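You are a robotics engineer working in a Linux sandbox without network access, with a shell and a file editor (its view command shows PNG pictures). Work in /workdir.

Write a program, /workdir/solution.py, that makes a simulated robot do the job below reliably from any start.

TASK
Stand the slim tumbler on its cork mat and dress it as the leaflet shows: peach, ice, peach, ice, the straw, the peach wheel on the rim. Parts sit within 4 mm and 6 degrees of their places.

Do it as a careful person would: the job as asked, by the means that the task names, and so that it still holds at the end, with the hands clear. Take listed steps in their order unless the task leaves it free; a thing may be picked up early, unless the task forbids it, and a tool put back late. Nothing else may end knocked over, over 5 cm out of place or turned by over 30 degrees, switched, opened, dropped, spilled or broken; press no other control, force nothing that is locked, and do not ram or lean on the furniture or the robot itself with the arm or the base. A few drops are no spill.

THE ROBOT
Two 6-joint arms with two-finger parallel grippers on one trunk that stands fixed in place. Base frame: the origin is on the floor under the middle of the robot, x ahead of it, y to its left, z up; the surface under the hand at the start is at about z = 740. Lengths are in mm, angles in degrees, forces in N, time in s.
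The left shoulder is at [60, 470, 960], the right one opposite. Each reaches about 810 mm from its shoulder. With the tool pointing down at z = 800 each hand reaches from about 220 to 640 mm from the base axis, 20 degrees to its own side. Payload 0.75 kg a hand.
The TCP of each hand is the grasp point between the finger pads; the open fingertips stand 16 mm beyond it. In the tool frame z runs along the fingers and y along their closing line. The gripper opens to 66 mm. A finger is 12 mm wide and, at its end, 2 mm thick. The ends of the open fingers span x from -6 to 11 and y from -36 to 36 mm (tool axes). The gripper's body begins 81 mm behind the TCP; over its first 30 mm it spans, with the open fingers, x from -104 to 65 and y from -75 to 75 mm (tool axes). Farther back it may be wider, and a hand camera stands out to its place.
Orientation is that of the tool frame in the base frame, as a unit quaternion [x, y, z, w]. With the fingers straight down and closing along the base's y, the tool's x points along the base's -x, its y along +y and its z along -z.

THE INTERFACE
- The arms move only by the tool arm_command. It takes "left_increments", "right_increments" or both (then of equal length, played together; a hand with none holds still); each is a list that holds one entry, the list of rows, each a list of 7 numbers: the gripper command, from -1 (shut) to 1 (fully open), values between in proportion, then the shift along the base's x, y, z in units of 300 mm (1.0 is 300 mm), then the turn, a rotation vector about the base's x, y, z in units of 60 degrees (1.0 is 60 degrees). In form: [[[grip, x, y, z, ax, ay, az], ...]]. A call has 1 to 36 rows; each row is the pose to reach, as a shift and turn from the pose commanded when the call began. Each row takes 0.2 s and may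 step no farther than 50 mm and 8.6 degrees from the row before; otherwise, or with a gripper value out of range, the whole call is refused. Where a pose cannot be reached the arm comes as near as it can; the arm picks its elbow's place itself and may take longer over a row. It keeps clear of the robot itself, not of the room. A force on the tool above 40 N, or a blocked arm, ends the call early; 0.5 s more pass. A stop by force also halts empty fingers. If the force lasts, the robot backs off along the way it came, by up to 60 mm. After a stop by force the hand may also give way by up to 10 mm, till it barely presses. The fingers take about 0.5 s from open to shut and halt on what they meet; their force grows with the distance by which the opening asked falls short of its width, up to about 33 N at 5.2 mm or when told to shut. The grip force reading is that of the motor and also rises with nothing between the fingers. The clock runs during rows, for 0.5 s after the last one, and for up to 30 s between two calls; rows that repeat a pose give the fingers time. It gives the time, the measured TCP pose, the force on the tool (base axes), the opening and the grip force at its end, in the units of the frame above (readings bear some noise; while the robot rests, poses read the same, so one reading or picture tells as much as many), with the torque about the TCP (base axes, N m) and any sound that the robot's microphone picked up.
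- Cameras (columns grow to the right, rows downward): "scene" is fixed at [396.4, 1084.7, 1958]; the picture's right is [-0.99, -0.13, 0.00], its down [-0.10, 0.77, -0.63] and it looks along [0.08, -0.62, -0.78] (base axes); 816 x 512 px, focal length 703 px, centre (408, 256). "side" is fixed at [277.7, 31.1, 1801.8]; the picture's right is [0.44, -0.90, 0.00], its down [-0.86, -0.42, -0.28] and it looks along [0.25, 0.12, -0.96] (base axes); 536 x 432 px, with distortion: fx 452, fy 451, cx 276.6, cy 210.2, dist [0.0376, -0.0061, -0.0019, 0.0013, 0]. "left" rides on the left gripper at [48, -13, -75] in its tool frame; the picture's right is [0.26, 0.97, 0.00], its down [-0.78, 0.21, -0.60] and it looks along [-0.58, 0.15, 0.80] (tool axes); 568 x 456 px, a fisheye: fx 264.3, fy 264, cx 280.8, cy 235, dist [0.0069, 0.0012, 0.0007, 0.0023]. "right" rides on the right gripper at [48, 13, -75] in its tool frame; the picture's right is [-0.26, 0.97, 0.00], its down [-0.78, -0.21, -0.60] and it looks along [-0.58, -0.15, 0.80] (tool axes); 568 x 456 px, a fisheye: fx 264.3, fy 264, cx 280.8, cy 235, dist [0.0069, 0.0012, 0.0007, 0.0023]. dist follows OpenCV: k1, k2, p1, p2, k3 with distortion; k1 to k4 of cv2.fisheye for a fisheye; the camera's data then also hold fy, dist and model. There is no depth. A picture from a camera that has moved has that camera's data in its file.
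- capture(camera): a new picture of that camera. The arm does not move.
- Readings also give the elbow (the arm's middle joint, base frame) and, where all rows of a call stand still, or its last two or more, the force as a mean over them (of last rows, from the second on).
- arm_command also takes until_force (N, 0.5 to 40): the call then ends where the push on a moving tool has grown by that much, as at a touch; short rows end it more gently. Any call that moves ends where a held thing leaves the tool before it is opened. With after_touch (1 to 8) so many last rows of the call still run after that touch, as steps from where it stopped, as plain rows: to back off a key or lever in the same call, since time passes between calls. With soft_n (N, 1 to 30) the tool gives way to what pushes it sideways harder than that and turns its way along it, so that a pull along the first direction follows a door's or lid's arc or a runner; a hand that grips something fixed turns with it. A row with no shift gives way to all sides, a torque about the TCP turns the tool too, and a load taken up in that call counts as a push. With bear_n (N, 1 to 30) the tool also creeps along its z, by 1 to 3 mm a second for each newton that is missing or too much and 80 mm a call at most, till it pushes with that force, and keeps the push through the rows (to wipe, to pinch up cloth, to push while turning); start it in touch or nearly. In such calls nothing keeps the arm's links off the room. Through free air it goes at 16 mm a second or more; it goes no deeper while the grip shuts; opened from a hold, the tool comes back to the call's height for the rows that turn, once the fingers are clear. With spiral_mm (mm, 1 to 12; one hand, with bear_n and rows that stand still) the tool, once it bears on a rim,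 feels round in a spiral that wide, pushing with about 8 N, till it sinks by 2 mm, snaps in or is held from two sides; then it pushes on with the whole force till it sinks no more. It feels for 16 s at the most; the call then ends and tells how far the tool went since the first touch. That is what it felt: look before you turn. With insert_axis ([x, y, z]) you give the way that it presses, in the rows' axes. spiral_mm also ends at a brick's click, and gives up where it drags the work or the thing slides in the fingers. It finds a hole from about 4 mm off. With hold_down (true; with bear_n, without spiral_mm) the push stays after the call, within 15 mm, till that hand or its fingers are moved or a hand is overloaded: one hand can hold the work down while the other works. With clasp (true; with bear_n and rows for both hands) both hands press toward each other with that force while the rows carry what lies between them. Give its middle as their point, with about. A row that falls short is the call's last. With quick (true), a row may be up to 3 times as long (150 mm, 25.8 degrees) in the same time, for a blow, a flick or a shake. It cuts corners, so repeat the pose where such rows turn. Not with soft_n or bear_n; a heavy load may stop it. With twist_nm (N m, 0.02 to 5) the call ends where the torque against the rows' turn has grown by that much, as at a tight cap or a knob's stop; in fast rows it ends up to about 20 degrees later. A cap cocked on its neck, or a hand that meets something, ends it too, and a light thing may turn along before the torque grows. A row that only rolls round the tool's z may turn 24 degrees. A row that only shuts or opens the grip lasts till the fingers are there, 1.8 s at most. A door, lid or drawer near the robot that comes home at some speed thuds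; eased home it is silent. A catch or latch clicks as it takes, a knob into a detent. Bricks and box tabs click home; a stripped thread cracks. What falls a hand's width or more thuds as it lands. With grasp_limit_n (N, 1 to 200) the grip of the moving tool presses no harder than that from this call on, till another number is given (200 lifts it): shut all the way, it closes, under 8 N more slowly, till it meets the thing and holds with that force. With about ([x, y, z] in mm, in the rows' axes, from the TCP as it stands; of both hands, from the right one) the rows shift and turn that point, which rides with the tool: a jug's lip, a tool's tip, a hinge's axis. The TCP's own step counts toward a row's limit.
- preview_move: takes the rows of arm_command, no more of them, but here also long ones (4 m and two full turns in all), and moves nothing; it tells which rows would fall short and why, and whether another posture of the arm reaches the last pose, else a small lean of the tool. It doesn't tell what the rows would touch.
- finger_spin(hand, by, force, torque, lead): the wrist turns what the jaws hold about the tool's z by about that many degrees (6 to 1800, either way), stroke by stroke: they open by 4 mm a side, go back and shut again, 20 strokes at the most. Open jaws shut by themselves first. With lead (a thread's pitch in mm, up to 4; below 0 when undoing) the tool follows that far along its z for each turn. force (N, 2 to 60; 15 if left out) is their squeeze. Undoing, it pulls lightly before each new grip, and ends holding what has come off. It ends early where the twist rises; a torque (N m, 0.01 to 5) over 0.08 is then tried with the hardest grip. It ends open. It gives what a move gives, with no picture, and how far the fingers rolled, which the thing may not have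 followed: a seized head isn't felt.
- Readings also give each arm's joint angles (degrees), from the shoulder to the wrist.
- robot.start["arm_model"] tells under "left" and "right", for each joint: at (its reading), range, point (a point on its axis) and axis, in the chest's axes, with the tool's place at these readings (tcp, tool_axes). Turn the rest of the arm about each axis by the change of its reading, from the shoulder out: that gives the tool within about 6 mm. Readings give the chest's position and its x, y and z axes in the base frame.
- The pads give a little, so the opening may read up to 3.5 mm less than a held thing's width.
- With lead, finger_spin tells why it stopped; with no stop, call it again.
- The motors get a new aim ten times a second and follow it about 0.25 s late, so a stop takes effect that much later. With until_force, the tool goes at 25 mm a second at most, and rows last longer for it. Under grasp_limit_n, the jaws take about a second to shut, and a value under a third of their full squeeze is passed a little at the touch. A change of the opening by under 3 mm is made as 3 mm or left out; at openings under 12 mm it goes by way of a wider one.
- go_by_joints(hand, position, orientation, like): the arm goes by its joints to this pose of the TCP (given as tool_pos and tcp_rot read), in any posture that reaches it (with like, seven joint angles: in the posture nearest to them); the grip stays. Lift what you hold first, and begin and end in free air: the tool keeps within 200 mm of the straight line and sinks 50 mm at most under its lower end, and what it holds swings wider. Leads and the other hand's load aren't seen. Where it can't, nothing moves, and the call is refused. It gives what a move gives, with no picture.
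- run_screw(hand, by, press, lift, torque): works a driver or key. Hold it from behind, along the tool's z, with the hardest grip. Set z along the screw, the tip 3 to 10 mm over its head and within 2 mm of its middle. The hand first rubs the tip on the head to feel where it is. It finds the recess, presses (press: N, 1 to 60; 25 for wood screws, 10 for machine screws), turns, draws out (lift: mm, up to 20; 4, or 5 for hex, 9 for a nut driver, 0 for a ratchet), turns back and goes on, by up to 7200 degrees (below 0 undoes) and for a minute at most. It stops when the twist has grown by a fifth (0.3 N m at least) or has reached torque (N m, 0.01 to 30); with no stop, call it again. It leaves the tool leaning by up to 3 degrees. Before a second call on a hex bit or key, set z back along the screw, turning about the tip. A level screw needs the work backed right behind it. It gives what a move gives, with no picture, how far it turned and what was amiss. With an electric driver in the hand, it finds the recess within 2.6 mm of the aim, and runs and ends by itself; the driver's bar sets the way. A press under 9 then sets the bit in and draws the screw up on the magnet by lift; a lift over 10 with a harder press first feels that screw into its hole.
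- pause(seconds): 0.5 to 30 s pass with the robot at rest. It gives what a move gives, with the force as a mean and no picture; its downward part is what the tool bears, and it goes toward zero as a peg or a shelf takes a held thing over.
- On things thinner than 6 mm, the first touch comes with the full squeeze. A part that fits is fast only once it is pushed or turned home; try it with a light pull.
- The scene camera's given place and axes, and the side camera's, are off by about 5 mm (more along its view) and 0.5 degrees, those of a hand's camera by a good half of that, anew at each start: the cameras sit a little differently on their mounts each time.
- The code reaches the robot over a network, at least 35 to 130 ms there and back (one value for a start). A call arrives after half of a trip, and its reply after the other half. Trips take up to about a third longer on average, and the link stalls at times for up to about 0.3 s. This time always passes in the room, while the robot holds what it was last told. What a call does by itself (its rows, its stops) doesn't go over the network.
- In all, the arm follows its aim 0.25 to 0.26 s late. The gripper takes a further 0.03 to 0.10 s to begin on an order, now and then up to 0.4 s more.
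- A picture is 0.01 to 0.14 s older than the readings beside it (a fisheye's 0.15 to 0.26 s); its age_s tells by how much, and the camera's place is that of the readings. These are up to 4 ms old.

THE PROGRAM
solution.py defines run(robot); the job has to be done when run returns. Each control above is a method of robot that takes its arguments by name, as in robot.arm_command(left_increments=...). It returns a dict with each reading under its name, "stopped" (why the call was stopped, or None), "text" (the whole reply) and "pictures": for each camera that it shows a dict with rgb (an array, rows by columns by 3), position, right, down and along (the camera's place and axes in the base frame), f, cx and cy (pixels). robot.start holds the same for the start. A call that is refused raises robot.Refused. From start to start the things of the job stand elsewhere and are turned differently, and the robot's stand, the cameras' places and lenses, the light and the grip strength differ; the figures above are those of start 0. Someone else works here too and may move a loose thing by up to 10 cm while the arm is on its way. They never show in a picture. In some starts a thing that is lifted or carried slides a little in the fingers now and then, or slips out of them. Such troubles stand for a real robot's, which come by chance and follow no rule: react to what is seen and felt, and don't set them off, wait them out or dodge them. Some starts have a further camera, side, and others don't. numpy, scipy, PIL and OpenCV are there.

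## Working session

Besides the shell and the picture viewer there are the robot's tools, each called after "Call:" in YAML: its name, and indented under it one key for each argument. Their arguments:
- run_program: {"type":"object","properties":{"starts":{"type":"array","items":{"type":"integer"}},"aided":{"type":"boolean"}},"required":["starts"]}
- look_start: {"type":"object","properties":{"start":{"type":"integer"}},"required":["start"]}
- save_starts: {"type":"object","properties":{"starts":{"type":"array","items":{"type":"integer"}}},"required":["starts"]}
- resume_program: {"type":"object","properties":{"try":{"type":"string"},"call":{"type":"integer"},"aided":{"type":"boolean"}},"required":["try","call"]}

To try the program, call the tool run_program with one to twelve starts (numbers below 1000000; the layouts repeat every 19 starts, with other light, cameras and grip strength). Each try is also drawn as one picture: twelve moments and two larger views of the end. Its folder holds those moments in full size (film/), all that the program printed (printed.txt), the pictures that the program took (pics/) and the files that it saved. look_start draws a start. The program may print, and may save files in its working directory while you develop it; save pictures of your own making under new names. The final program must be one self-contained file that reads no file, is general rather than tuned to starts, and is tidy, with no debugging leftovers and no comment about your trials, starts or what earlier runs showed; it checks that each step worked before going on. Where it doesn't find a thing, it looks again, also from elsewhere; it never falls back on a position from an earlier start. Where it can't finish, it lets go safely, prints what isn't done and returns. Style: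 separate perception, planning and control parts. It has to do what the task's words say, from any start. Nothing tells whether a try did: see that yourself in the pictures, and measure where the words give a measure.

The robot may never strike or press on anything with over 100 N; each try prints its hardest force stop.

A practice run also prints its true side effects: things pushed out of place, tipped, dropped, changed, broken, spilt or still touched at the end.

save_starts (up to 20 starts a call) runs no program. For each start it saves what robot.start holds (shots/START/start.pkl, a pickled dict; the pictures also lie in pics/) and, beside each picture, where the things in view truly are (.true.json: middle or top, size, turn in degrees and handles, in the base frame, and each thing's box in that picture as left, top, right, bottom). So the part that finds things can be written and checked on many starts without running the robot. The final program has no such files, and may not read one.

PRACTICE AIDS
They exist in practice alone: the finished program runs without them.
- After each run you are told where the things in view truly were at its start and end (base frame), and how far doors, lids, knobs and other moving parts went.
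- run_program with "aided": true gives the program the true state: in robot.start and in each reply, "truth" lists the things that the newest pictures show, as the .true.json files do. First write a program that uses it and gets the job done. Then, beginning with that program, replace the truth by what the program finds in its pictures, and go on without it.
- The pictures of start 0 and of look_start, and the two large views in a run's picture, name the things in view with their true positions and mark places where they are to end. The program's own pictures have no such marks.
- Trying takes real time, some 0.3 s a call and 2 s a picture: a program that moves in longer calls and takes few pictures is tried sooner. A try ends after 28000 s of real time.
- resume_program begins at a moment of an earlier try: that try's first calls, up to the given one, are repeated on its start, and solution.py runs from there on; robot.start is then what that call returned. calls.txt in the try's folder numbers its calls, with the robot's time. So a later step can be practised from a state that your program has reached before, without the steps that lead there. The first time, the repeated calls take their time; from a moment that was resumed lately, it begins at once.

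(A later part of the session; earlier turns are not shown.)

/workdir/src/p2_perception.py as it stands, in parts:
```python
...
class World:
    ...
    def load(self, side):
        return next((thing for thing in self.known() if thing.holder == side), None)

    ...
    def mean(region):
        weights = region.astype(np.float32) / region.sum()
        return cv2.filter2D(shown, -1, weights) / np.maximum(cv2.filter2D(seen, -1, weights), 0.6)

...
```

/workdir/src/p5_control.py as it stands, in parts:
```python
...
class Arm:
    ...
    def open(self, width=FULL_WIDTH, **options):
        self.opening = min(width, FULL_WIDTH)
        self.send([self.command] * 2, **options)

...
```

View /workdir/tmp/a.png

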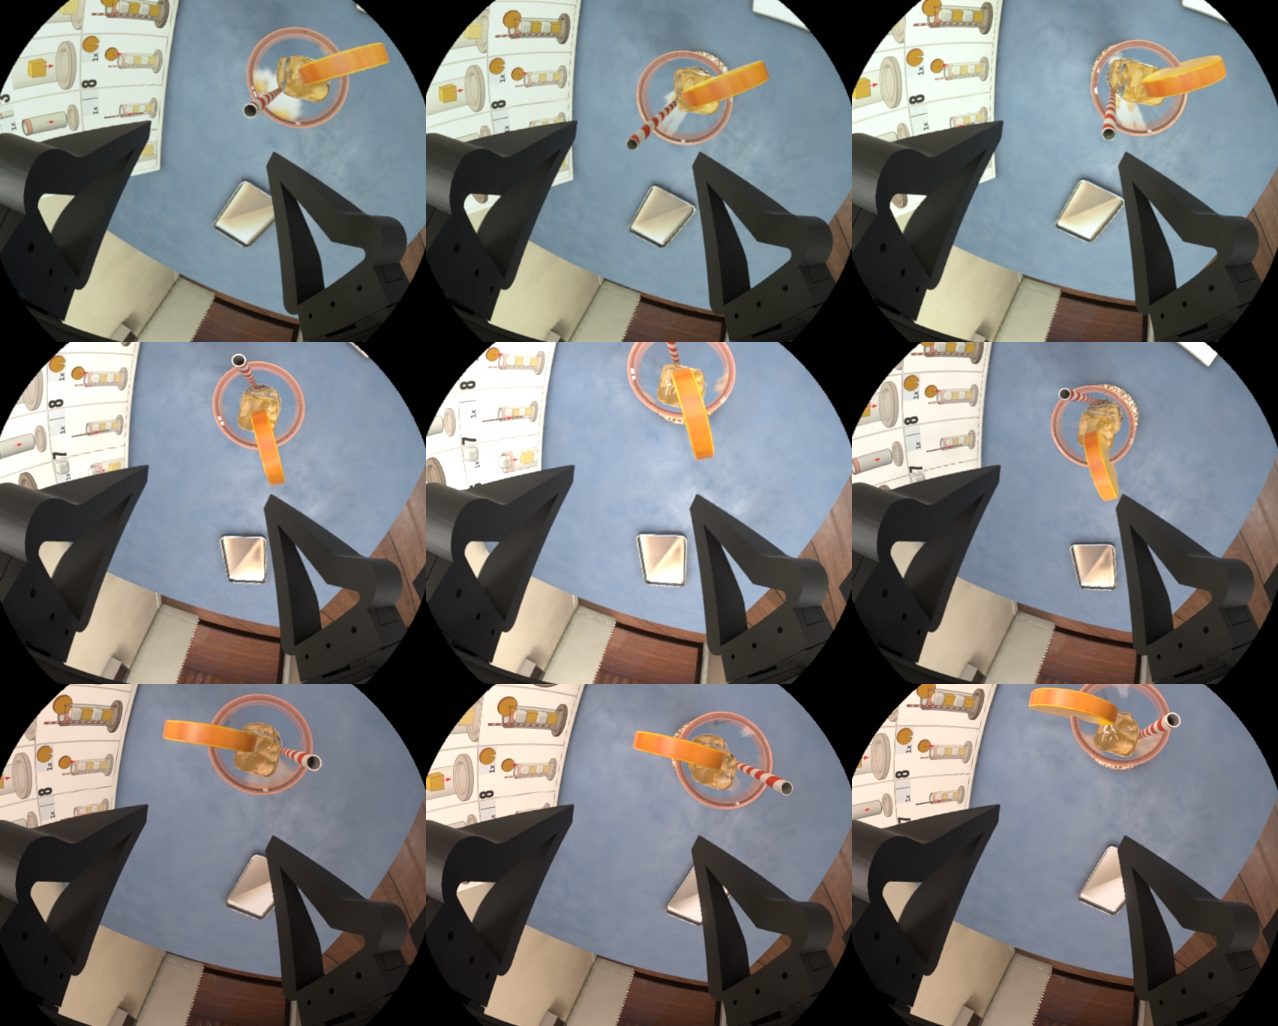

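```bash
cd /workdir && ls pics | head -30; ls dev | head -100; python - <<'EOF'
import cv2
im=cv2.imread('runs/066_start38/film/11_794s.png'); print(im.shape)
EOF
```

```text
__pycache__
an1.py
an2.py
an3.py
an4.py
an5.py
an6.py
an7.py
an8.py
build.py
crop.py
dr.py
drops.py
e1.py
e10.py
e2.py
e3.py
e4.py
e5.py
e6.py
e7.py
e70.py
e71.py
e72.py
e73.py
e8.py
e9.py
ed.py
edge.py
exp1.py
exp2.py
exp3.py
exp4.py
feas.py
fin.py
final_066.py
fr.py
fr2.py
geo.py
gh.py
harness.py
ho.py
ice1.py
ice2.py
ice3.py
ice4.py
ices.py
jaw.txt
jumps.py
kin.py
lg.py
lint.py
main.py
montage.py
mot.py
pinches.py
plotD.py
replay.py
res.sh
shapes.py
show.py
showlog.py
sm.sh
sth2.py
sthist.py
stub.py
t1.py
t10.py
t11.py
t12.py
t13.py
t14.py
t2.py
t20.py
t21.py
t22.py
t23.py
t3.py
t30.py
t31.py
t32.py
t33.py
t34.py
t35.py
t36.py
t37.py
t38.py
t39.py
t4.py
t40.py
t41.py
t42.py
t43.py
t44.py
t45.py
t46.py
t47.py
t48.py
t49.py
t5.py
(400, 640, 3)
```

Call:
run_program:
  starts: [44,45,46,47,48,49]

```text
start 44: the program ran to its end; ended at 524 s after 430 calls; force stops 0; side effects: none; picture: runs/067_start44/film.png
truly, at the start (base frame, mm): rimmed cork mat middle [566.0, 216.0, 745.0], turned -112.0 degrees; slim sugared tumbler middle [550.0, 397.0, 820.0], turned -82.0 degrees; peach piece middle [459.0, 159.0, 764.0], turned -124.0 degrees; ice block middle [576.0, 610.0, 760.0], turned -63.0 degrees; peach piece middle [461.0, 92.0, 764.0], turned -144.0 degrees; ice block middle [594.0, 554.0, 760.0], turned -77.0 degrees; peach wheel middle [401.0, 68.0, 786.0], turned -136.0 degrees; striped straw middle [375.0, -70.0, 841.0], turned -136.0 degrees; wooden straw stand middle [375.0, -67.0, 765.0], turned -136.0 degrees; garnish board middle [437.0, 103.0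, 761.0], turned -136.0 degrees; steel ice pan middle [586.0, 584.0, 746.0], turned -71.0 degrees
truly, at the end (base frame, mm): rimmed cork mat middle [566.0, 216.0, 745.0], turned -112.0 degrees; slim sugared tumbler middle [567.0, 215.0, 825.0], turned -101.0 degrees; peach piece middle [572.0, 219.0, 834.0], turned -105.0 degrees; ice block middle [562.0, 209.0, 804.0], turned -47.0 degrees; peach piece middle [562.0, 218.0, 773.0], turned -166.0 degrees; ice block middle [567.0, 223.0, 864.0], turned -99.0 degrees; peach wheel middle [553.0, 239.0, 909.0], turned -61.0 degrees; striped straw middle [577.0, 197.0, 854.0], turned -74.0 degrees; peach cube middle [349.0, -549.0, 753.0], turned -105.0 degrees; cocktail cherry middle [396.0, -561.0, 753.0], turned -78.0 degrees; steel ice pan middle [586.0, 584.0, 746.0], turned -71.0 degrees; wooden straw stand middle [375.0, -67.0, 765.0], turned -136.0 degrees; square fruit dish middle [366.0, -579.0, 746.0], turned -105.0 degrees; peach cube middle [383.0, -609.0, 753.0], turned -87.0 degrees

start 45: the program ran to its end; ended at 599 s after 471 calls; force stops 0; side effects: none; picture: runs/067_start45/film.png
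truly, at the start (base frame, mm): rimmed cork mat middle [543.0, 217.0, 745.0], turned -120.0 degrees; slim sugared tumbler middle [612.0, 392.0, 820.0], turned -141.0 degrees; peach piece middle [388.0, 139.0, 764.0], turned -111.0 degrees; ice block middle [515.0, 537.0, 760.0], turned -92.0 degrees; peach piece middle [405.0, 73.0, 764.0], turned -131.0 degrees; ice block middle [504.0, 479.0, 760.0], turned -106.0 degrees; peach wheel middle [351.0, 37.0, 786.0], turned -123.0 degrees; striped straw middle [469.0, -64.0, 841.0], turned -137.0 degrees; wooden straw stand middle [469.0, -62.0, 765.0], turned -137.0 degrees; garnish board middle [378.0, 79.0, 761.0], turned -123.0 degrees; steel ice pan middle [512.0, 509.0, 746.0], turned -100.0 degrees
truly, at the end (base frame, mm): rimmed cork mat middle [543.0, 217.0, 745.0], turned -120.0 degrees; slim sugared tumbler middle [544.0, 217.0, 825.0], turned -161.0 degrees; peach piece middle [537.0, 221.0, 830.0], turned -26.0 degrees; ice block middle [551.0, 215.0, 861.0], turned -111.0 degrees; peach wheel middle [566.0, 233.0, 909.0], turned 36.0 degrees; striped straw middle [527.0, 205.0, 854.0], turned -15.0 degrees; steel ice pan middle [512.0, 509.0, 746.0], turned -100.0 degrees; peach cube middle [349.0, -549.0, 753.0], turned -105.0 degrees; cocktail cherry middle [396.0, -561.0, 753.0], turned -78.0 degrees; square fruit dish middle [366.0, -579.0, 746.0], turned -105.0 degrees; peach cube middle [383.0, -609.0, 753.0], turned -87.0 degrees; wooden straw stand middle [469.0, -62.0, 765.0], turned -137.0 degrees
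Trying again, as the glass is not in the middle of its mat.

start 46: the program ran to its end; ended at 560 s after 454 calls; force stops 0; side effects: none; picture: runs/067_start46/film.png
truly, at the start (base frame, mm): rimmed cork mat middle [598.0, 261.0, 745.0], turned -119.0 degrees; slim sugared tumbler middle [560.0, 421.0, 820.0], turned -118.0 degrees; peach piece middle [488.0, 102.0, 764.0], turned -122.0 degrees; ice block middle [691.0, 567.0, 760.0], turned -117.0 degrees; peach piece middle [492.0, 35.0, 764.0], turned -142.0 degrees; ice block middle [657.0, 519.0, 760.0], turned -131.0 degrees; peach wheel middle [432.0, 10.0, 786.0], turned -134.0 degrees; striped straw middle [484.0, -100.0, 841.0], turned -116.0 degrees; wooden straw stand middle [482.0, -97.0, 765.0], turned -116.0 degrees; garnish board middle [467.0, 46.0, 761.0], turned -134.0 degrees
truly, at the end (base frame, mm): rimmed cork mat middle [598.0, 261.0, 745.0], turned -119.0 degrees; slim sugared tumbler middle [598.0, 261.0, 825.0], turned -134.0 degrees; peach piece middle [606.0, 258.0, 832.0], turned -116.0 degrees; ice block middle [595.0, 262.0, 803.0], turned 156.0 degrees; peach piece middle [602.0, 260.0, 773.0], turned -46.0 degrees; ice block middle [605.0, 257.0, 863.0], turned 143.0 degrees; peach wheel middle [623.0, 248.0, 909.0], turned -27.0 degrees; striped straw middle [579.0, 271.0, 854.0], turned -22.0 degrees; peach cube middle [349.0, -549.0, 753.0], turned -105.0 degrees; cocktail cherry middle [396.0, -561.0, 753.0], turned -78.0 degrees; wooden straw stand middle [482.0, -97.0, 765.0], turned -116.0 degrees; square fruit dish middle [366.0, -579.0, 746.0], turned -105.0 degrees; peach cube middle [383.0, -609.0, 753.0], turned -87.0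 degrees; steel ice pan middle [677.0, 543.0, 746.0], turned -125.0 degrees

start 47: the program ran to its end; ended at 545 s after 451 calls; force stops 0; side effects: none; picture: runs/067_start47/film.png
truly, at the start (base frame, mm): rimmed cork mat middle [556.0, 233.0, 745.0], turned -69.0 degrees; slim sugared tumbler middle [545.0, 398.0, 820.0], turned -106.0 degrees; peach piece middle [396.0, 159.0, 764.0], turned -88.0 degrees; ice block middle [692.0, 526.0, 760.0], turned -137.0 degrees; peach piece middle [438.0, 106.0, 764.0], turned -108.0 degrees; ice block middle [643.0, 493.0, 760.0], turned -151.0 degrees; peach wheel middle [403.0, 51.0, 786.0], turned -100.0 degrees; striped straw middle [595.0, -93.0, 841.0], turned -82.0 degrees; garnish board middle [412.0, 101.0, 761.0], turned -100.0 degrees; wooden straw stand middle [593.0, -92.0, 765.0], turned -82.0 degrees; steel ice pan middle [670.0, 508.0, 746.0], turned -145.0 degrees
truly, at the end (base frame, mm): rimmed cork mat middle [556.0, 233.0, 745.0], turned -69.0 degrees; slim sugared tumbler middle [557.0, 234.0, 825.0], turned -124.0 degrees; peach piece middle [565.0, 232.0, 832.0], turned -17.0 degrees; ice block middle [551.0, 236.0, 863.0], turned 145.0 degrees; peach piece middle [556.0, 230.0, 773.0], turned -149.0 degrees; ice block middle [549.0, 234.0, 802.0], turned -179.0 degrees; peach wheel middle [534.0, 219.0, 909.0], turned 34.0 degrees; striped straw middle [566.0, 252.0, 854.0], turned 73.0 degrees; peach cube middle [349.0, -549.0, 753.0], turned -105.0 degrees; cocktail cherry middle [396.0, -561.0, 753.0], turned -78.0 degrees; square fruit dish middle [366.0, -579.0, 746.0], turned -105.0 degrees; peach cube middle [383.0, -609.0, 753.0], turned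 -87.0 degrees; steel ice pan middle [670.0, 508.0, 746.0], turned -145.0 degrees; wooden straw stand middle [593.0, -92.0, 765.0], turned -82.0 degrees
Trying again, as the glass is not in the middle of its mat.

start 48: the program ran to its end; ended at 517 s after 423 calls; force stops 0; side effects: none; picture: runs/067_start48/film.png
truly, at the start (base frame, mm): rimmed cork mat middle [575.0, 218.0, 745.0], turned -111.0 degrees; slim sugared tumbler middle [532.0, 345.0, 820.0], turned -105.0 degrees; peach piece middle [401.0, 129.0, 764.0], turned -113.0 degrees; ice block middle [593.0, 538.0, 760.0], turned -76.0 degrees; peach piece middle [417.0, 63.0, 764.0], turned -133.0 degrees; ice block middle [598.0, 479.0, 760.0], turned -90.0 degrees; peach wheel middle [362.0, 28.0, 786.0], turned -125.0 degrees; striped straw middle [542.0, -103.0, 841.0], turned -85.0 degrees; garnish board middle [391.0, 69.0, 761.0], turned -125.0 degrees; steel ice pan middle [598.0, 511.0, 746.0], turned -84.0 degrees; wooden straw stand middle [539.0, -102.0, 765.0], turned -85.0 degrees
truly, at the end (base frame, mm): rimmed cork mat middle [574.0, 219.0, 745.0], turned -111.0 degrees; slim sugared tumbler middle [573.0, 219.0, 825.0], turned -116.0 degrees; peach piece middle [569.0, 213.0, 831.0], turned -125.0 degrees; ice block middle [574.0, 225.0, 803.0], turned 33.0 degrees; peach piece middle [568.0, 222.0, 773.0], turned -149.0 degrees; ice block middle [577.0, 224.0, 862.0], turned -119.0 degrees; peach wheel middle [547.0, 229.0, 909.0], turned -23.0 degrees; striped straw middle [594.0, 210.0, 854.0], turned 11.0 degrees; peach cube middle [349.0, -549.0, 753.0], turned -105.0 degrees; steel ice pan middle [598.0, 511.0, 746.0], turned -84.0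 degrees; cocktail cherry middle [396.0, -561.0, 753.0], turned -78.0 degrees; square fruit dish middle [366.0, -579.0, 746.0], turned -105.0 degrees; wooden straw stand middle [541.0, -102.0, 765.0], turned -85.0 degrees; peach cube middle [383.0, -609.0, 753.0], turned -87.0 degrees
Trying again, as the glass is not in the middle of its mat.

start 49: the program ran to its end; ended at 528 s after 445 calls; force stops 0; side effects: none; picture: runs/067_start49/film.png
truly, at the start (base frame, mm): rimmed cork mat middle [547.0, 252.0, 745.0], turned -104.0 degrees; slim sugared tumbler middle [663.0, 375.0, 820.0], turned -128.0 degrees; peach piece middle [472.0, 116.0, 764.0], turned -128.0 degrees; ice block middle [604.0, 519.0, 760.0], turned -92.0 degrees; peach piece middle [470.0, 49.0, 764.0], turned -148.0 degrees; ice block middle [593.0, 461.0, 760.0], turned -106.0 degrees; peach wheel middle [408.0, 29.0, 786.0], turned -140.0 degrees; striped straw middle [555.0, -102.0, 841.0], turned -113.0 degrees; garnish board middle [446.0, 62.0, 761.0], turned -140.0 degrees; wooden straw stand middle [553.0, -100.0, 765.0], turned -113.0 degrees; steel ice pan middle [601.0, 491.0, 746.0], turned -100.0 degrees
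truly, at the end (base frame, mm): rimmed cork mat middle [547.0, 252.0, 745.0], turned -104.0 degrees; slim sugared tumbler middle [549.0, 250.0, 825.0], turned -144.0 degrees; peach piece middle [553.0, 257.0, 831.0], turned -117.0 degrees; ice block middle [548.0, 256.0, 862.0], turned -120.0 degrees; peach piece middle [549.0, 250.0, 773.0], turned -141.0 degrees; ice block middle [550.0, 247.0, 802.0], turned 126.0 degrees; peach wheel middle [532.0, 272.0, 909.0], turned -52.0 degrees; striped straw middle [563.0, 233.0, 854.0], turned -25.0 degrees; peach cube middle [349.0, -549.0, 753.0], turned -105.0 degrees; steel ice pan middle [601.0, 491.0, 746.0], turned -100.0 degrees; cocktail cherry middle [396.0, -561.0, 753.0], turned -78.0 degrees; square fruit dish middle [366.0, -579.0, 746.0], turned -105.0 degrees; peach cube middle [383.0, -609.0, 753.0], turned -87.0 degrees; wooden straw stand middle [555.0, -100.0, 765.0], turned -113.0 degrees
Trying again, as the glass is not in the middle of its mat.
```

```bash
cd /workdir; ls shots | head -30; ls shots/0 shots/0/pics; python - <<'EOF'
import json,glob
f=sorted(glob.glob('shots/0/**/*scene*.true.json',recursive=True))[0]
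d=json.load(open(f))
for t in (d if isinstance(d,list) else d.get('things',d)): print(json.dumps(t))
EOF
cat dev/drops.py | head -60
```

```text
0
1
10
11
12
13
14
15
16
17
18
2
3
4
5
6
7
8
9
shots/0:
pics
start.pkl

shots/0/pics:
000_left.json
000_left.png
000_left.true.json
000_right.json
000_right.png
000_right.true.json
000_scene.json
000_scene.png
000_scene.true.json
000_side.json
000_side.png
000_side.true.json
{"name": "rimmed cork mat", "centre": [588.0, 239.0, 745.0], "size": [96.0, 96.0, 11.0], "yaw": -75.0, "tilt": 0, "foot_top_z": [740.0, 751.0], "box": [350, 279, 396, 318]}
{"name": "slim sugared tumbler", "centre": [538.0, 382.0, 820.0], "size": [58.0, 58.0, 160.0], "yaw": -92.0, "tilt": 0, "foot_top_z": [740.0, 900.0], "box": [368, 302, 401, 374]}
{"name": "peach piece", "centre": [418.0, 125.0, 764.0], "size": [29.0, 29.0, 29.0], "yaw": -91.0, "tilt": 0, "foot_top_z": [750.0, 779.0], "box": [451, 250, 466, 268]}
{"name": "ice block", "centre": [678.0, 501.0, 760.0], "size": [34.0, 33.0, 34.0], "yaw": -112.0, "tilt": 7, "foot_top_z": [740.0, 780.0], "box": [292, 391, 314, 415]}
{"name": "peach piece", "centre": [456.0, 69.0, 764.0], "size": [29.0, 29.0, 29.0], "yaw": -111.0, "tilt": 0, "foot_top_z": [750.0, 779.0], "box": [435, 228, 452, 247]}
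{"name": "ice block", "centre": [647.0, 450.0, 760.0], "size": [34.0, 33.0, 34.0], "yaw": -126.0, "tilt": 7, "foot_top_z": [740.0, 780.0], "box": [314, 369, 335, 393]}
{"name": "peach wheel", "centre": [418.0, 17.0, 786.0], "size": [50.0, 10.0, 50.0], "yaw": -103.0, "tilt": 0, "foot_top_z": [761.0, 811.0], "box": [458, 204, 469, 226]}
{"name": "striped straw", "centre": [611.0, -86.0, 841.0], "size": [6.0, 6.0, 190.0], "yaw": -90.0, "tilt": 2, "foot_top_z": [746.0, 936.0], "box": [381, 125, 387, 176]}
{"name": "garnish board", "centre": [430.0, 65.0, 761.0], "size": [170.0, 110.0, 42.0], "yaw": -103.0, "tilt": 0, "foot_top_z": [740.0, 782.0], "box": [420, 210, 489, 279]}
"""drops.py RUNPREFIX: true pose of each piece just before and after its release"""
import sys,pickle,glob,numpy as np
for d in sorted(glob.glob(f'/workdir/runs/{sys.argv[1]}_*')):
    st,log=pickle.load(open(d+'/log.pkl','rb')); G=None; held=None; out=[]
    for k,(n,kw,r) in enumerate(log,1):
        if n!='capture' or not r.get('truth'): continue
        for t in r['truth']:
            if 'tumbler' in t['name']: G=np.array(t['centre'])
        if G is None: continue
        ins=[t for t in r['truth'] if t['name'] in('peach piece','ice block') and np.linalg.norm((t['centre']-G)[:2])<15]
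        if not ins: continue
        top=max(ins,key=lambda t:t['centre'][2]); f=lambda t:f"{(t['centre']-G)[:2].astype(int).tolist()} z{t['centre'][2]:.0f} t{t['tilt']} y{t['yaw']:.0f}"
        if top['centre'][2]>885: held=(k,top)
        elif held: print(d[-10:],held[0],held[1]['name'][:5],f(held[1]),'->',f(top),' below',[f(t) for t in ins if t is not top][-1:]); held=None
```

```bash
cd /workdir && sed -n 1,75p src/p2*.py
```

```text
# ======================================================================================
# The things
# ======================================================================================

GLASS_RADIUS, GLASS_BORE, GLASS_HEIGHT, GLASS_DEPTH = 29.0, 26.0, 160.0, 146.0
RIM_RADIUS, MAT_RECESS = 27.3, 6.0
STRAW_RADIUS, STRAW_LENGTH = 3.0, 190.0
STRAW_TIP = -STRAW_LENGTH / 2 * UP
STRIPE_PITCH = 19.0
WHEEL_RADIUS, WHEEL_THICKNESS, WHEEL_SLIT = 25.0, 10.0, 21.0
PEACH_SIDE, ICE_SIDE = 27.5, 33.0


@dataclass(eq=False)
class Kind:
    """What a thing looks like: a convex shape that stands out in one colour channel."""
    shape: np.ndarray
    channel: str
    level: float            # the channel's usual step at the outline
    height: float = 0.0     # of its origin over what it stands on
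    period: float = 0.0     # the turn about its z after which it looks the same; 0 if round
    radius: float = 0.0     # of the blob that it makes, seen from above
    tall: bool = False      # whether it may hide other things
    share: float = 1.0      # the part of the outline that shows in the channel
    lumps: float = 0.1      # how far the true outline strays from the shape
    faint: float = 0.35     # the contrast under which the thing is taken to be missing
    bulk: np.ndarray = None     # points all over it, where the shape alone won't do

    def __post_init__(self):
        self.bulk = self.shape if self.bulk is None else self.bulk


MAT = Kind(np.vstack([ring(46.9, -11), ring(48.7, -1.5), ring(47.3, 0)]), "warm", 35, 11, 0, 48)
GLASS = Kind(np.vstack([ring(r, z) for r, z in [(29.6, -18.2), (30, -2.2), (29.4, -0.6), (27.8, 0)]]),
             "salmon", 27, GLASS_HEIGHT, 0, 29, True, faint=0.17,
             bulk=np.vstack([ring(GLASS_RADIUS, z, 24) for z in np.linspace(-GLASS_HEIGHT, 0, 9)]))
FOOT = Kind(np.vstack([ring(GLASS_RADIUS, z - GLASS_HEIGHT) for z in (0, 35)]), "cool", 35)  # the glass's, on the mat
BOARD = Kind(np.vstack([rounded_rectangle(169.3, 109.3, 3, z) for z in (-10, 0)]), "warm", 35, 10, 180, 66)
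PAN = Kind(np.vstack([rounded_rectangle(142, 91.5, 12, -0.7), rounded_rectangle(120, 70, 11, -12)]),
           "warm", 25, 12, 180, 55)
PAN_FLOOR = rounded_rectangle(120, 70, 10, -10)
STAND = Kind(rounded_cube(50, 1), "warm", 35, 25, 90, 30, True)
PEACH = Kind(rounded_cube(PEACH_SIDE, 2.2), "yellow", 70, 14.4, 90, 17, True)
ICE = Kind(rounded_cube(ICE_SIDE, 6), "rough", 60, 17.5, 90, 19, True, lumps=0.5)
WHEEL = Kind(np.vstack([ring(WHEEL_RADIUS, s * WHEEL_THICKNESS / 2)[:, [0, 2, 1]] for s in (-1, 1)]),
             "yellow", 70, 36, 180, 17, True)
STRAW = Kind(np.vstack([ring(STRAW_RADIUS, s * STRAW_LENGTH / 2, 12) for s in (-1, 1)]), "pink", 55, 101, 0, 3, True,
             share=0.5, bulk=np.vstack([ring(STRAW_RADIUS, z * STRAW_LENGTH, 4) for z in np.linspace(-0.5, 0.5, 39)]))
STRAW_END = replace(STRAW, shape=np.vstack([ring(STRAW_RADIUS, STRAW_LENGTH / 2 - z, 12) for z in (0, 65)]))

PAD = np.array([3.0, 0.0, 12.0])    # where the fingers touch what they hold, in the tool frame
# Cuts through a finger in the tool frame: z, then the spans of x and of y beyond half the opening.
FINGER_CUTS = [(16.35, (-1.94, 7.95), (0.0, 1.7)), (-14, (-12.7, 14.05), (2.9, 14.9)),
               (-36, (-21, 22), (4.5, 27)), (-62, (-30, 31), (3, 44)), (-82, (-30, 31), (3, 44))]


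def finger_part(width, sign, part):
    return np.array([[x, sign * (width / 2 + y), z]
                     for z, xs, ys in FINGER_CUTS[part:part + 2] for x in xs for y in ys])


# ======================================================================================
# Perception: pictures
# ======================================================================================

class Picture:
    """One picture with its lens, its colours balanced on the blue table."""
    TABLE_COLOUR = np.array([125.0, 143.0, 163.0], np.float32)
    FISHEYE_FIELD = 63.0

    def __init__(self, camera, data):
        self.camera, self.data = camera, data
        self.fisheye = data.get("model") == "fisheye"
        self.pose = pose(data["position"], from_axes([data["right"], data["down"], data["along"]]))
        self.rgb = cv2.GaussianBlur(np.asarray(data["rgb"], np.float32), (0, 0), 0.6)
```

```bash
cd /workdir && ls runs | head -40; python - <<'EOF'
import cv2,glob,numpy as np
best=[]
for f in glob.glob('runs/00[0-9]_*/pics/*.png'):
    if 'scene' in f or 'side' in f: continue
    im=cv2.imread(f)
    if im is None: continue
    g=im.min(2)
    best.append(((g>170).mean(),f))
best.sort(reverse=True)
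print(best[:15])
EOF
```

```text
002_start11
003_start1
004_start1
005_start7
006_start2
007_start0
007_start1
007_start3
007_start4
007_start5
007_start6
008_start4
009_start4
010_start12
011_start12
012_start0
013_start0
014_start0
014_start4
014_start7
015_start0
015_start7
016_start0
016_start4
017_start0
017_start2
017_start3
018_start0
018_start2
019_start0
019_start2
019_start3
020_start4
021_start2
021_start4
022_start2
022_start4
023_start2
024_start2
025_start2
[(np.float64(0.4092190202619224), 'runs/004_start1/pics/054_left.png'), (np.float64(0.40828468618729924), 'runs/007_start3/pics/103_left.png'), (np.float64(0.38485297751420805), 'runs/002_start11/pics/000_left.png'), (np.float64(0.35085788855942673), 'runs/007_start0/pics/116_left.png'), (np.float64(0.33852236224363724), 'runs/007_start6/pics/000_right.png'), (np.float64(0.33195499752903385), 'runs/007_start1/pics/044_left.png'), (np.float64(0.3231599023968372), 'runs/007_start1/pics/003_left.png'), (np.float64(0.319113695329874), 'runs/007_start6/pics/110_left.png'), (np.float64(0.31780099456387445), 'runs/003_start1/pics/043_left.png'), (np.float64(0.3163686063750927), 'runs/004_start1/pics/040_left.png'), (np.float64(0.31521420187793425), 'runs/009_start4/pics/000_left.png'), (np.float64(0.31521420187793425), 'runs/008_start4/pics/000_left.png'), (np.float64(0.31521420187793425), 'runs/007_start4/pics/000_left.png'), (np.float64(0.3135076908821349), 'runs/007_start0/pics/003_left.png'), (np.float64(0.30709862243637265), 'runs/005_start7/pics/000_right.png')]
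```

```bash
cd /workdir && ls runs/002_start11/pics runs/003_start1/pics | grep png | head -70 | tr '\n' ' '; python - <<'EOF'
import cv2,numpy as np
fs=['runs/004_start1/pics/054_left.png','runs/007_start3/pics/103_left.png','runs/007_start0/pics/116_left.png','runs/003_start1/pics/043_left.png']
ims=[cv2.imread(f) for f in fs]
cv2.imwrite('tmp/a.png',np.vstack([np.hstack(ims[:2]),np.hstack(ims[2:])]))
EOF
```

```text
000_left.png 000_right.png 000_scene.png 000_side.png 000_left.png 000_right.png 000_scene.png 000_side.png 035_left.png 038_left.png 039_right.png 043_left.png 044_right.png 047_left.png 048_right.png 052_left.png 053_right.png 
```

View /workdir/tmp/a.png

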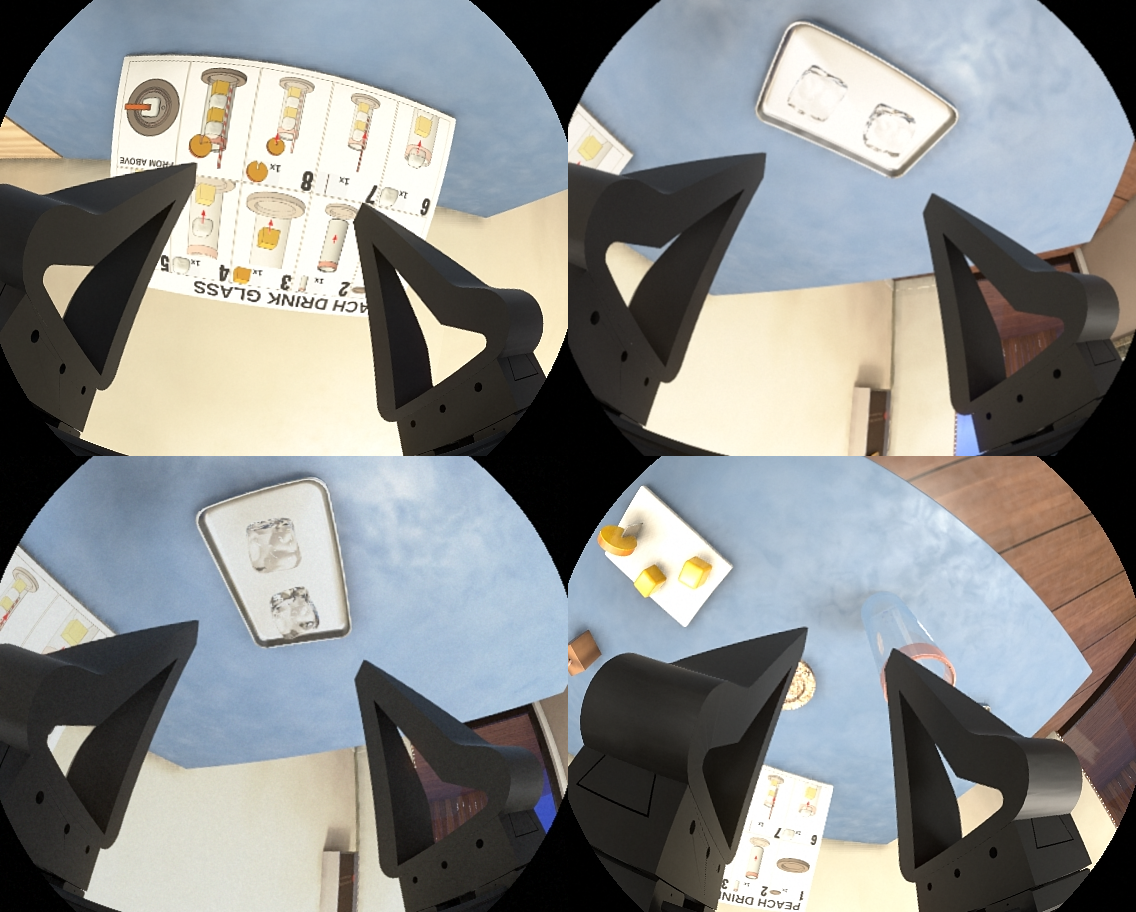

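```bash
cd /workdir && ls runs/004_start1/pics/*.png | tr '\n' ' '; python - <<'EOF'
import cv2,numpy as np
im=cv2.imread('runs/004_start1/pics/054_left.png')
c=im[50:230,105:345][::-1,::-1]
cv2.imwrite('tmp/a.png',cv2.resize(c,None,fx=5,fy=5,interpolation=cv2.INTER_CUBIC))
EOF
```

```text
runs/004_start1/pics/000_left.png runs/004_start1/pics/000_right.png runs/004_start1/pics/000_scene.png runs/004_start1/pics/000_side.png runs/004_start1/pics/005_left.png runs/004_start1/pics/006_scene.png runs/004_start1/pics/007_side.png runs/004_start1/pics/009_left.png runs/004_start1/pics/011_left.png runs/004_start1/pics/014_left.png runs/004_start1/pics/016_left.png runs/004_start1/pics/019_left.png runs/004_start1/pics/021_left.png runs/004_start1/pics/023_left.png runs/004_start1/pics/026_left.png runs/004_start1/pics/028_left.png runs/004_start1/pics/030_left.png runs/004_start1/pics/033_left.png runs/004_start1/pics/035_left.png runs/004_start1/pics/038_left.png runs/004_start1/pics/040_left.png runs/004_start1/pics/042_left.png runs/004_start1/pics/045_left.png runs/004_start1/pics/047_left.png runs/004_start1/pics/049_left.png runs/004_start1/pics/052_left.png runs/004_start1/pics/054_left.png runs/004_start1/pics/056_left.png runs/004_start1/pics/059_left.png runs/004_start1/pics/061_left.png runs/004_start1/pics/063_left.png runs/004_start1/pics/066_left.png runs/004_start1/pics/068_left.png runs/004_start1/pics/071_left.png runs/004_start1/pics/073_left.png runs/004_start1/pics/076_left.png runs/004_start1/pics/078_left.png runs/004_start1/pics/082_right.png runs/004_start1/pics/084_right.png runs/004_start1/pics/087_right.png runs/004_start1/pics/089_right.png 
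```

View /workdir/tmp/a.png

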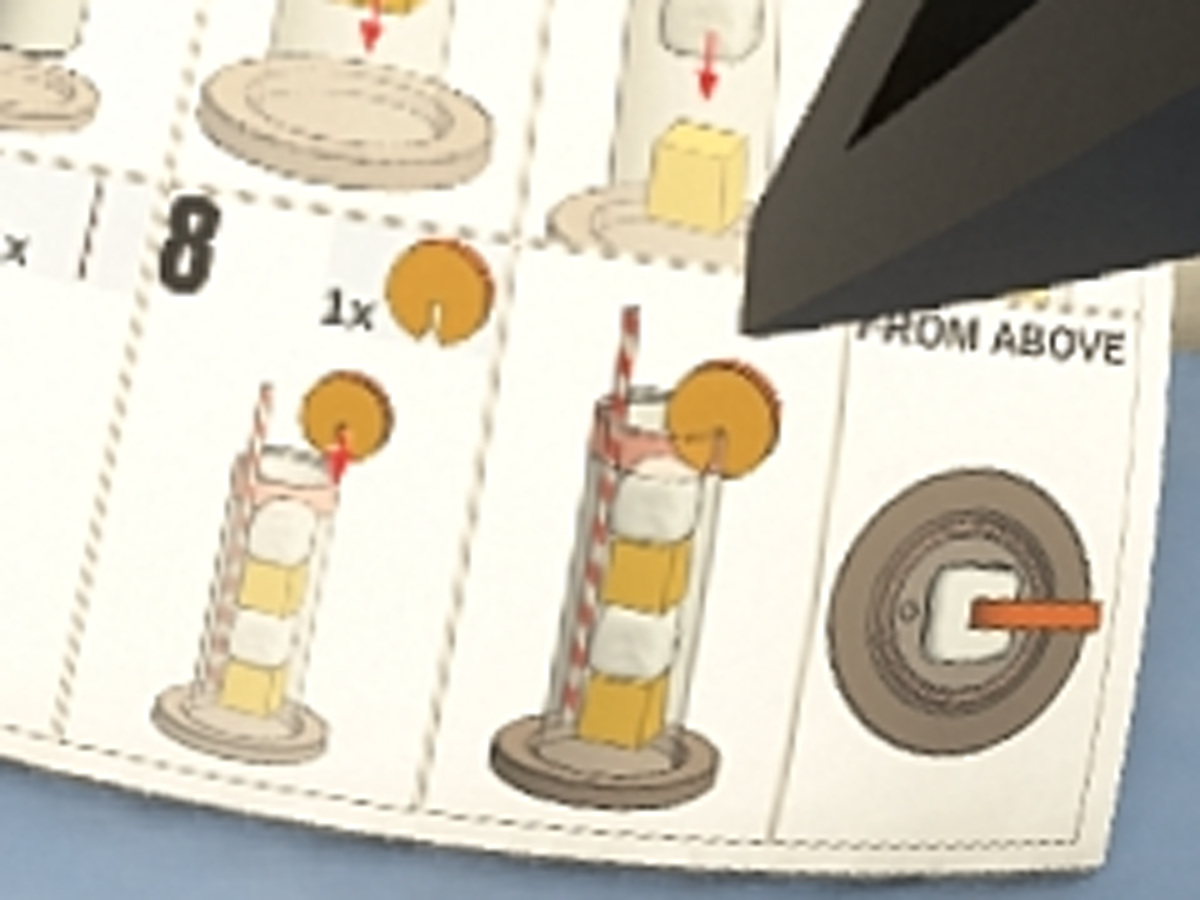

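```bash
cd /workdir && for r in 065 062 061 060; do python dev/drops.py $r 2>/dev/null; done | head -70
```

```text
65_start20 105 peach [-1, 0] z915 t2 y-21 -> [-2, -6] z773 t0 y-161  below []
65_start20 142 ice b [-1, 0] z916 t1 y153 -> [0, 1] z804 t170 y-174  below ['[-2, -6] z773 t0 y-161']
65_start20 187 peach [0, -1] z914 t3 y-112 -> [6, 1] z833 t9 y-119  below ['[-6, 1] z804 t170 y-176']
65_start20 218 ice b [-2, 0] z913 t7 y-108 -> [7, -1] z864 t2 y-107  below ['[-7, -1] z804 t169 y-177']
65_start34 74 peach [-1, -1] z916 t1 y-21 -> [-6, -2] z780 t72 y-52  below []
65_start34 107 ice b [-1, 1] z919 t5 y155 -> [-5, -5] z803 t7 y141  below ['[-2, -7] z773 t91 y-72']
65_start34 142 peach [-1, 1] z916 t2 y-111 -> [4, -6] z833 t5 y-111  below ['[-5, -3] z803 t7 y140']
65_start34 178 ice b [-2, 1] z920 t1 y154 -> [-7, 1] z864 t10 y152  below ['[-5, -3] z803 t7 y140']
65_start36 143 peach [-3, 1] z918 t2 y159 -> [-3, -5] z773 t0 y-166  below []
65_start36 192 ice b [-2, 1] z917 t3 y152 -> [-2, -2] z804 t7 y-178  below ['[-3, -5] z773 t0 y-166']
65_start36 232 peach [-1, 1] z917 t2 y-112 -> [7, -3] z833 t99 y-110  below ['[-7, 1] z804 t6 y179']
65_start36 265 ice b [-2, 1] z919 t5 y154 -> [-3, 5] z864 t12 y153  below ['[-7, 1] z804 t7 y180']
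65_start37 61 peach [-1, 1] z918 t1 y-24 -> [-1, 5] z773 t92 y174  below []
65_start37 95 ice b [-2, 0] z918 t3 y153 -> [7, -2] z802 t7 y157  below ['[-2, 3] z773 t92 y176']
65_start37 135 peach [-1, 1] z918 t2 y-25 -> [5, -5] z833 t7 y-29  below ['[5, -3] z802 t7 y154']
65_start37 165 ice b [-2, 0] z919 t6 y-110 -> [-1, 7] z863 t11 y-101  below ['[6, -3] z802 t7 y155']
62_start20 89 peach [0, 1] z913 t2 y-21 -> [-2, -3] z773 t180 y62  below []
62_start20 137 ice b [-1, 0] z916 t1 y154 -> [3, -2] z803 t87 y-139  below ['[-2, -3] z773 t180 y63']
62_start20 176 peach [0, 0] z914 t2 y-111 -> [-5, -3] z831 t11 y-111  below ['[3, 6] z803 t87 y-131']
62_start20 225 ice b [-3, -1] z910 t6 y-107 -> [-5, -3] z862 t17 y-110  below ['[3, 6] z803 t87 y-131']
62_start33 79 peach [0, 1] z915 t1 y-21 -> [-3, 1] z773 t0 y-28  below []
62_start33 126 ice b [-1, 1] z918 t3 y154 -> [-2, 4] z803 t87 y171  below ['[-3, 1] z773 t0 y-28']
62_start33 174 peach [0, 0] z915 t2 y-111 -> [1, -6] z832 t8 y-115  below ['[-3, 1] z773 t0 y-28']
62_start33 221 ice b [-1, 1] z918 t1 y154 -> [3, 5] z864 t17 y159  below ['[-3, 1] z773 t0 y-28']
62_start34 91 peach [0, 0] z917 t0 y-21 -> [-1, 2] z773 t0 y-20  below []
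62_start34 136 ice b [-1, 0] z918 t6 y155 -> [3, 2] z804 t7 y-158  below ['[2, 0] z773 t0 y-18']
62_start34 177 peach [0, 1] z916 t1 y-111 -> [0, -6] z834 t3 y-112  below ['[2, 1] z804 t7 y-158']
62_start34 233 ice b [-2, 1] z918 t2 y155 -> [4, 4] z865 t9 y158  below ['[2, 0] z804 t7 y-158']
62_start35 93 peach [-1, 0] z915 t0 y-23 -> [-4, -6] z773 t0 y-18  below []
62_start35 168 ice b [-4, 2] z916 t13 y-107 -> [-3, 2] z804 t170 y-80  below ['[-4, -5] z773 t0 y-17']
62_start35 216 peach [0, 0] z916 t2 y-112 -> [-4, 5] z834 t6 y-116  below ['[-4, -5] z773 t0 y-17']
62_start35 271 ice b [-2, 0] z916 t8 y-109 -> [-2, 6] z864 t11 y-108  below ['[-4, -5] z773 t0 y-17']
61_start20 82 peach [-2, 1] z915 t3 y-21 -> [2, 1] z773 t92 y-170  below []
61_start20 136 ice b [-2, 1] z915 t3 y152 -> [7, -1] z802 t89 y157  below ['[1, 1] z773 t92 y-171']
61_start20 179 peach [-1, 0] z914 t2 y-111 -> [-3, 5] z830 t11 y-99  below ['[4, -3] z802 t92 y156']
61_start20 229 ice b [-3, 0] z916 t8 y-107 -> [-2, 5] z861 t11 y-108  below ['[5, -3] z802 t90 y158']
61_start24 82 peach [-1, 0] z915 t0 y-22 -> [-5, -4] z773 t91 y-43  below []
61_start24 121 ice b [-2, 2] z916 t2 y154 -> [-3, 2] z802 t99 y135  below ['[-5, -4] z773 t91 y-43']
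61_start24 169 peach [0, 0] z915 t2 y-112 -> [5, -3] z830 t20 y-119  below ['[-5, -4] z773 t91 y-43']
61_start24 210 ice b [-1, 1] z917 t1 y154 -> [6, -4] z862 t10 y153  below ['[-5, -4] z773 t91 y-43']
61_start27 69 peach [-2, 1] z915 t2 y159 -> [3, -2] z773 t91 y-114  below []
61_start27 115 ice b [-3, 1] z915 t4 y155 -> [3, -1] z803 t170 y-153  below ['[3, -2] z773 t91 y-113']
61_start27 158 peach [0, 0] z914 t1 y-110 -> [8, -3] z833 t7 y-105  below ['[3, -2] z773 t91 y-113']
61_start27 204 ice b [-2, 1] z916 t8 y-108 -> [2, 6] z863 t4 y-104  below ['[3, -2] z773 t91 y-113']
61_start28 73 peach [0, -1] z916 t0 y-26 -> [-5, 0] z773 t91 y-10  below []
61_start28 122 ice b [-1, 2] z917 t4 y153 -> [3, 2] z805 t89 y-136  below ['[-12, 2] z778 t90 y-10']
61_start28 238 peach [0, 0] z917 t0 y-26 -> [-6, 2] z830 t22 y-22  below ['[5, -2] z802 t99 y-68']
61_start28 281 ice b [-2, 0] z916 t5 y150 -> [5, -2] z863 t17 y148  below ['[6, -2] z802 t95 y-93']
61_start32 75 peach [0, 1] z916 t0 y-26 -> [7, -1] z773 t0 y-2  below []
61_start32 127 ice b [-1, 0] z917 t7 y-113 -> [-6, 2] z804 t12 y-110  below ['[7, -1] z773 t0 y-2']
61_start32 171 peach [0, 1] z916 t0 y-117 -> [-2, 6] z833 t7 y-125  below ['[-5, -3] z804 t7 y-100']
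61_start32 211 ice b [-2, 0] z918 t7 y-112 -> [2, 7] z864 t6 y-110  below ['[-4, -4] z804 t7 y-101']
61_start33 78 peach [0, 1] z916 t0 y-21 -> [5, 4] z773 t0 y-13  below []
61_start33 126 ice b [-2, 2] z917 t2 y154 -> [-2, 2] z803 t87 y179  below ['[5, 3] z773 t0 y-12']
61_start33 180 peach [0, 1] z915 t1 y-111 -> [-6, 3] z831 t13 y-123  below ['[5, 3] z773 t0 y-12']
61_start33 222 ice b [-1, 1] z918 t0 y154 -> [-6, 4] z862 t16 y155  below ['[5, 3] z773 t0 y-12']
60_start24 82 peach [0, 1] z915 t0 y-22 -> [0, 0] z773 t0 y-22  below []
60_start24 133 ice b [-3, 0] z917 t3 y154 -> [1, 6] z803 t87 y161  below ['[-1, 0] z773 t0 y-22']
60_start24 173 peach [-1, 1] z915 t1 y-112 -> [-4, 6] z833 t8 y-146  below ['[-3, -1] z773 t0 y-24']
60_start24 223 ice b [-1, 0] z920 t3 y154 -> [-7, 3] z862 t16 y154  below ['[-3, -1] z773 t0 y-24']
60_start25 80 peach [1, 0] z916 t2 y-116 -> [-2, 1] z773 t92 y51  below []
60_start25 129 ice b [-1, 0] z917 t3 y-31 -> [-6, -3] z802 t12 y-73  below ['[-2, 1] z773 t92 y51']
60_start25 180 peach [0, 0] z918 t4 y154 -> [7, -2] z833 t13 y158  below ['[-6, -3] z802 t12 y-73']
60_start25 223 ice b [-2, -1] z917 t6 y-112 -> [-5, 3] z863 t18 y-106  below ['[8, -3] z833 t5 y161']
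60_start26 165 peach [0, 1] z916 t0 y-28 -> [6, 1] z773 t91 y15  below []
60_start26 212 ice b [0, 1] z918 t2 y148 -> [2, 0] z803 t9 y164  below ['[6, -1] z773 t91 y15']
60_start26 253 peach [0, 1] z916 t1 y-119 -> [6, 4] z833 t6 y-123  below ['[-2, 5] z803 t9 y162']
60_start26 311 ice b [-1, 1] z917 t2 y148 -> [6, 0] z863 t8 y151  below ['[-5, 4] z803 t9 y161']
60_start27 76 peach [-1, 2] z915 t3 y159 -> [-1, 0] z773 t92 y9  below []
60_start27 133 ice b [-2, 1] z917 t4 y155 -> [7, 3] z802 t11 y104  below ['[-7, -1] z773 t92 y7']
```

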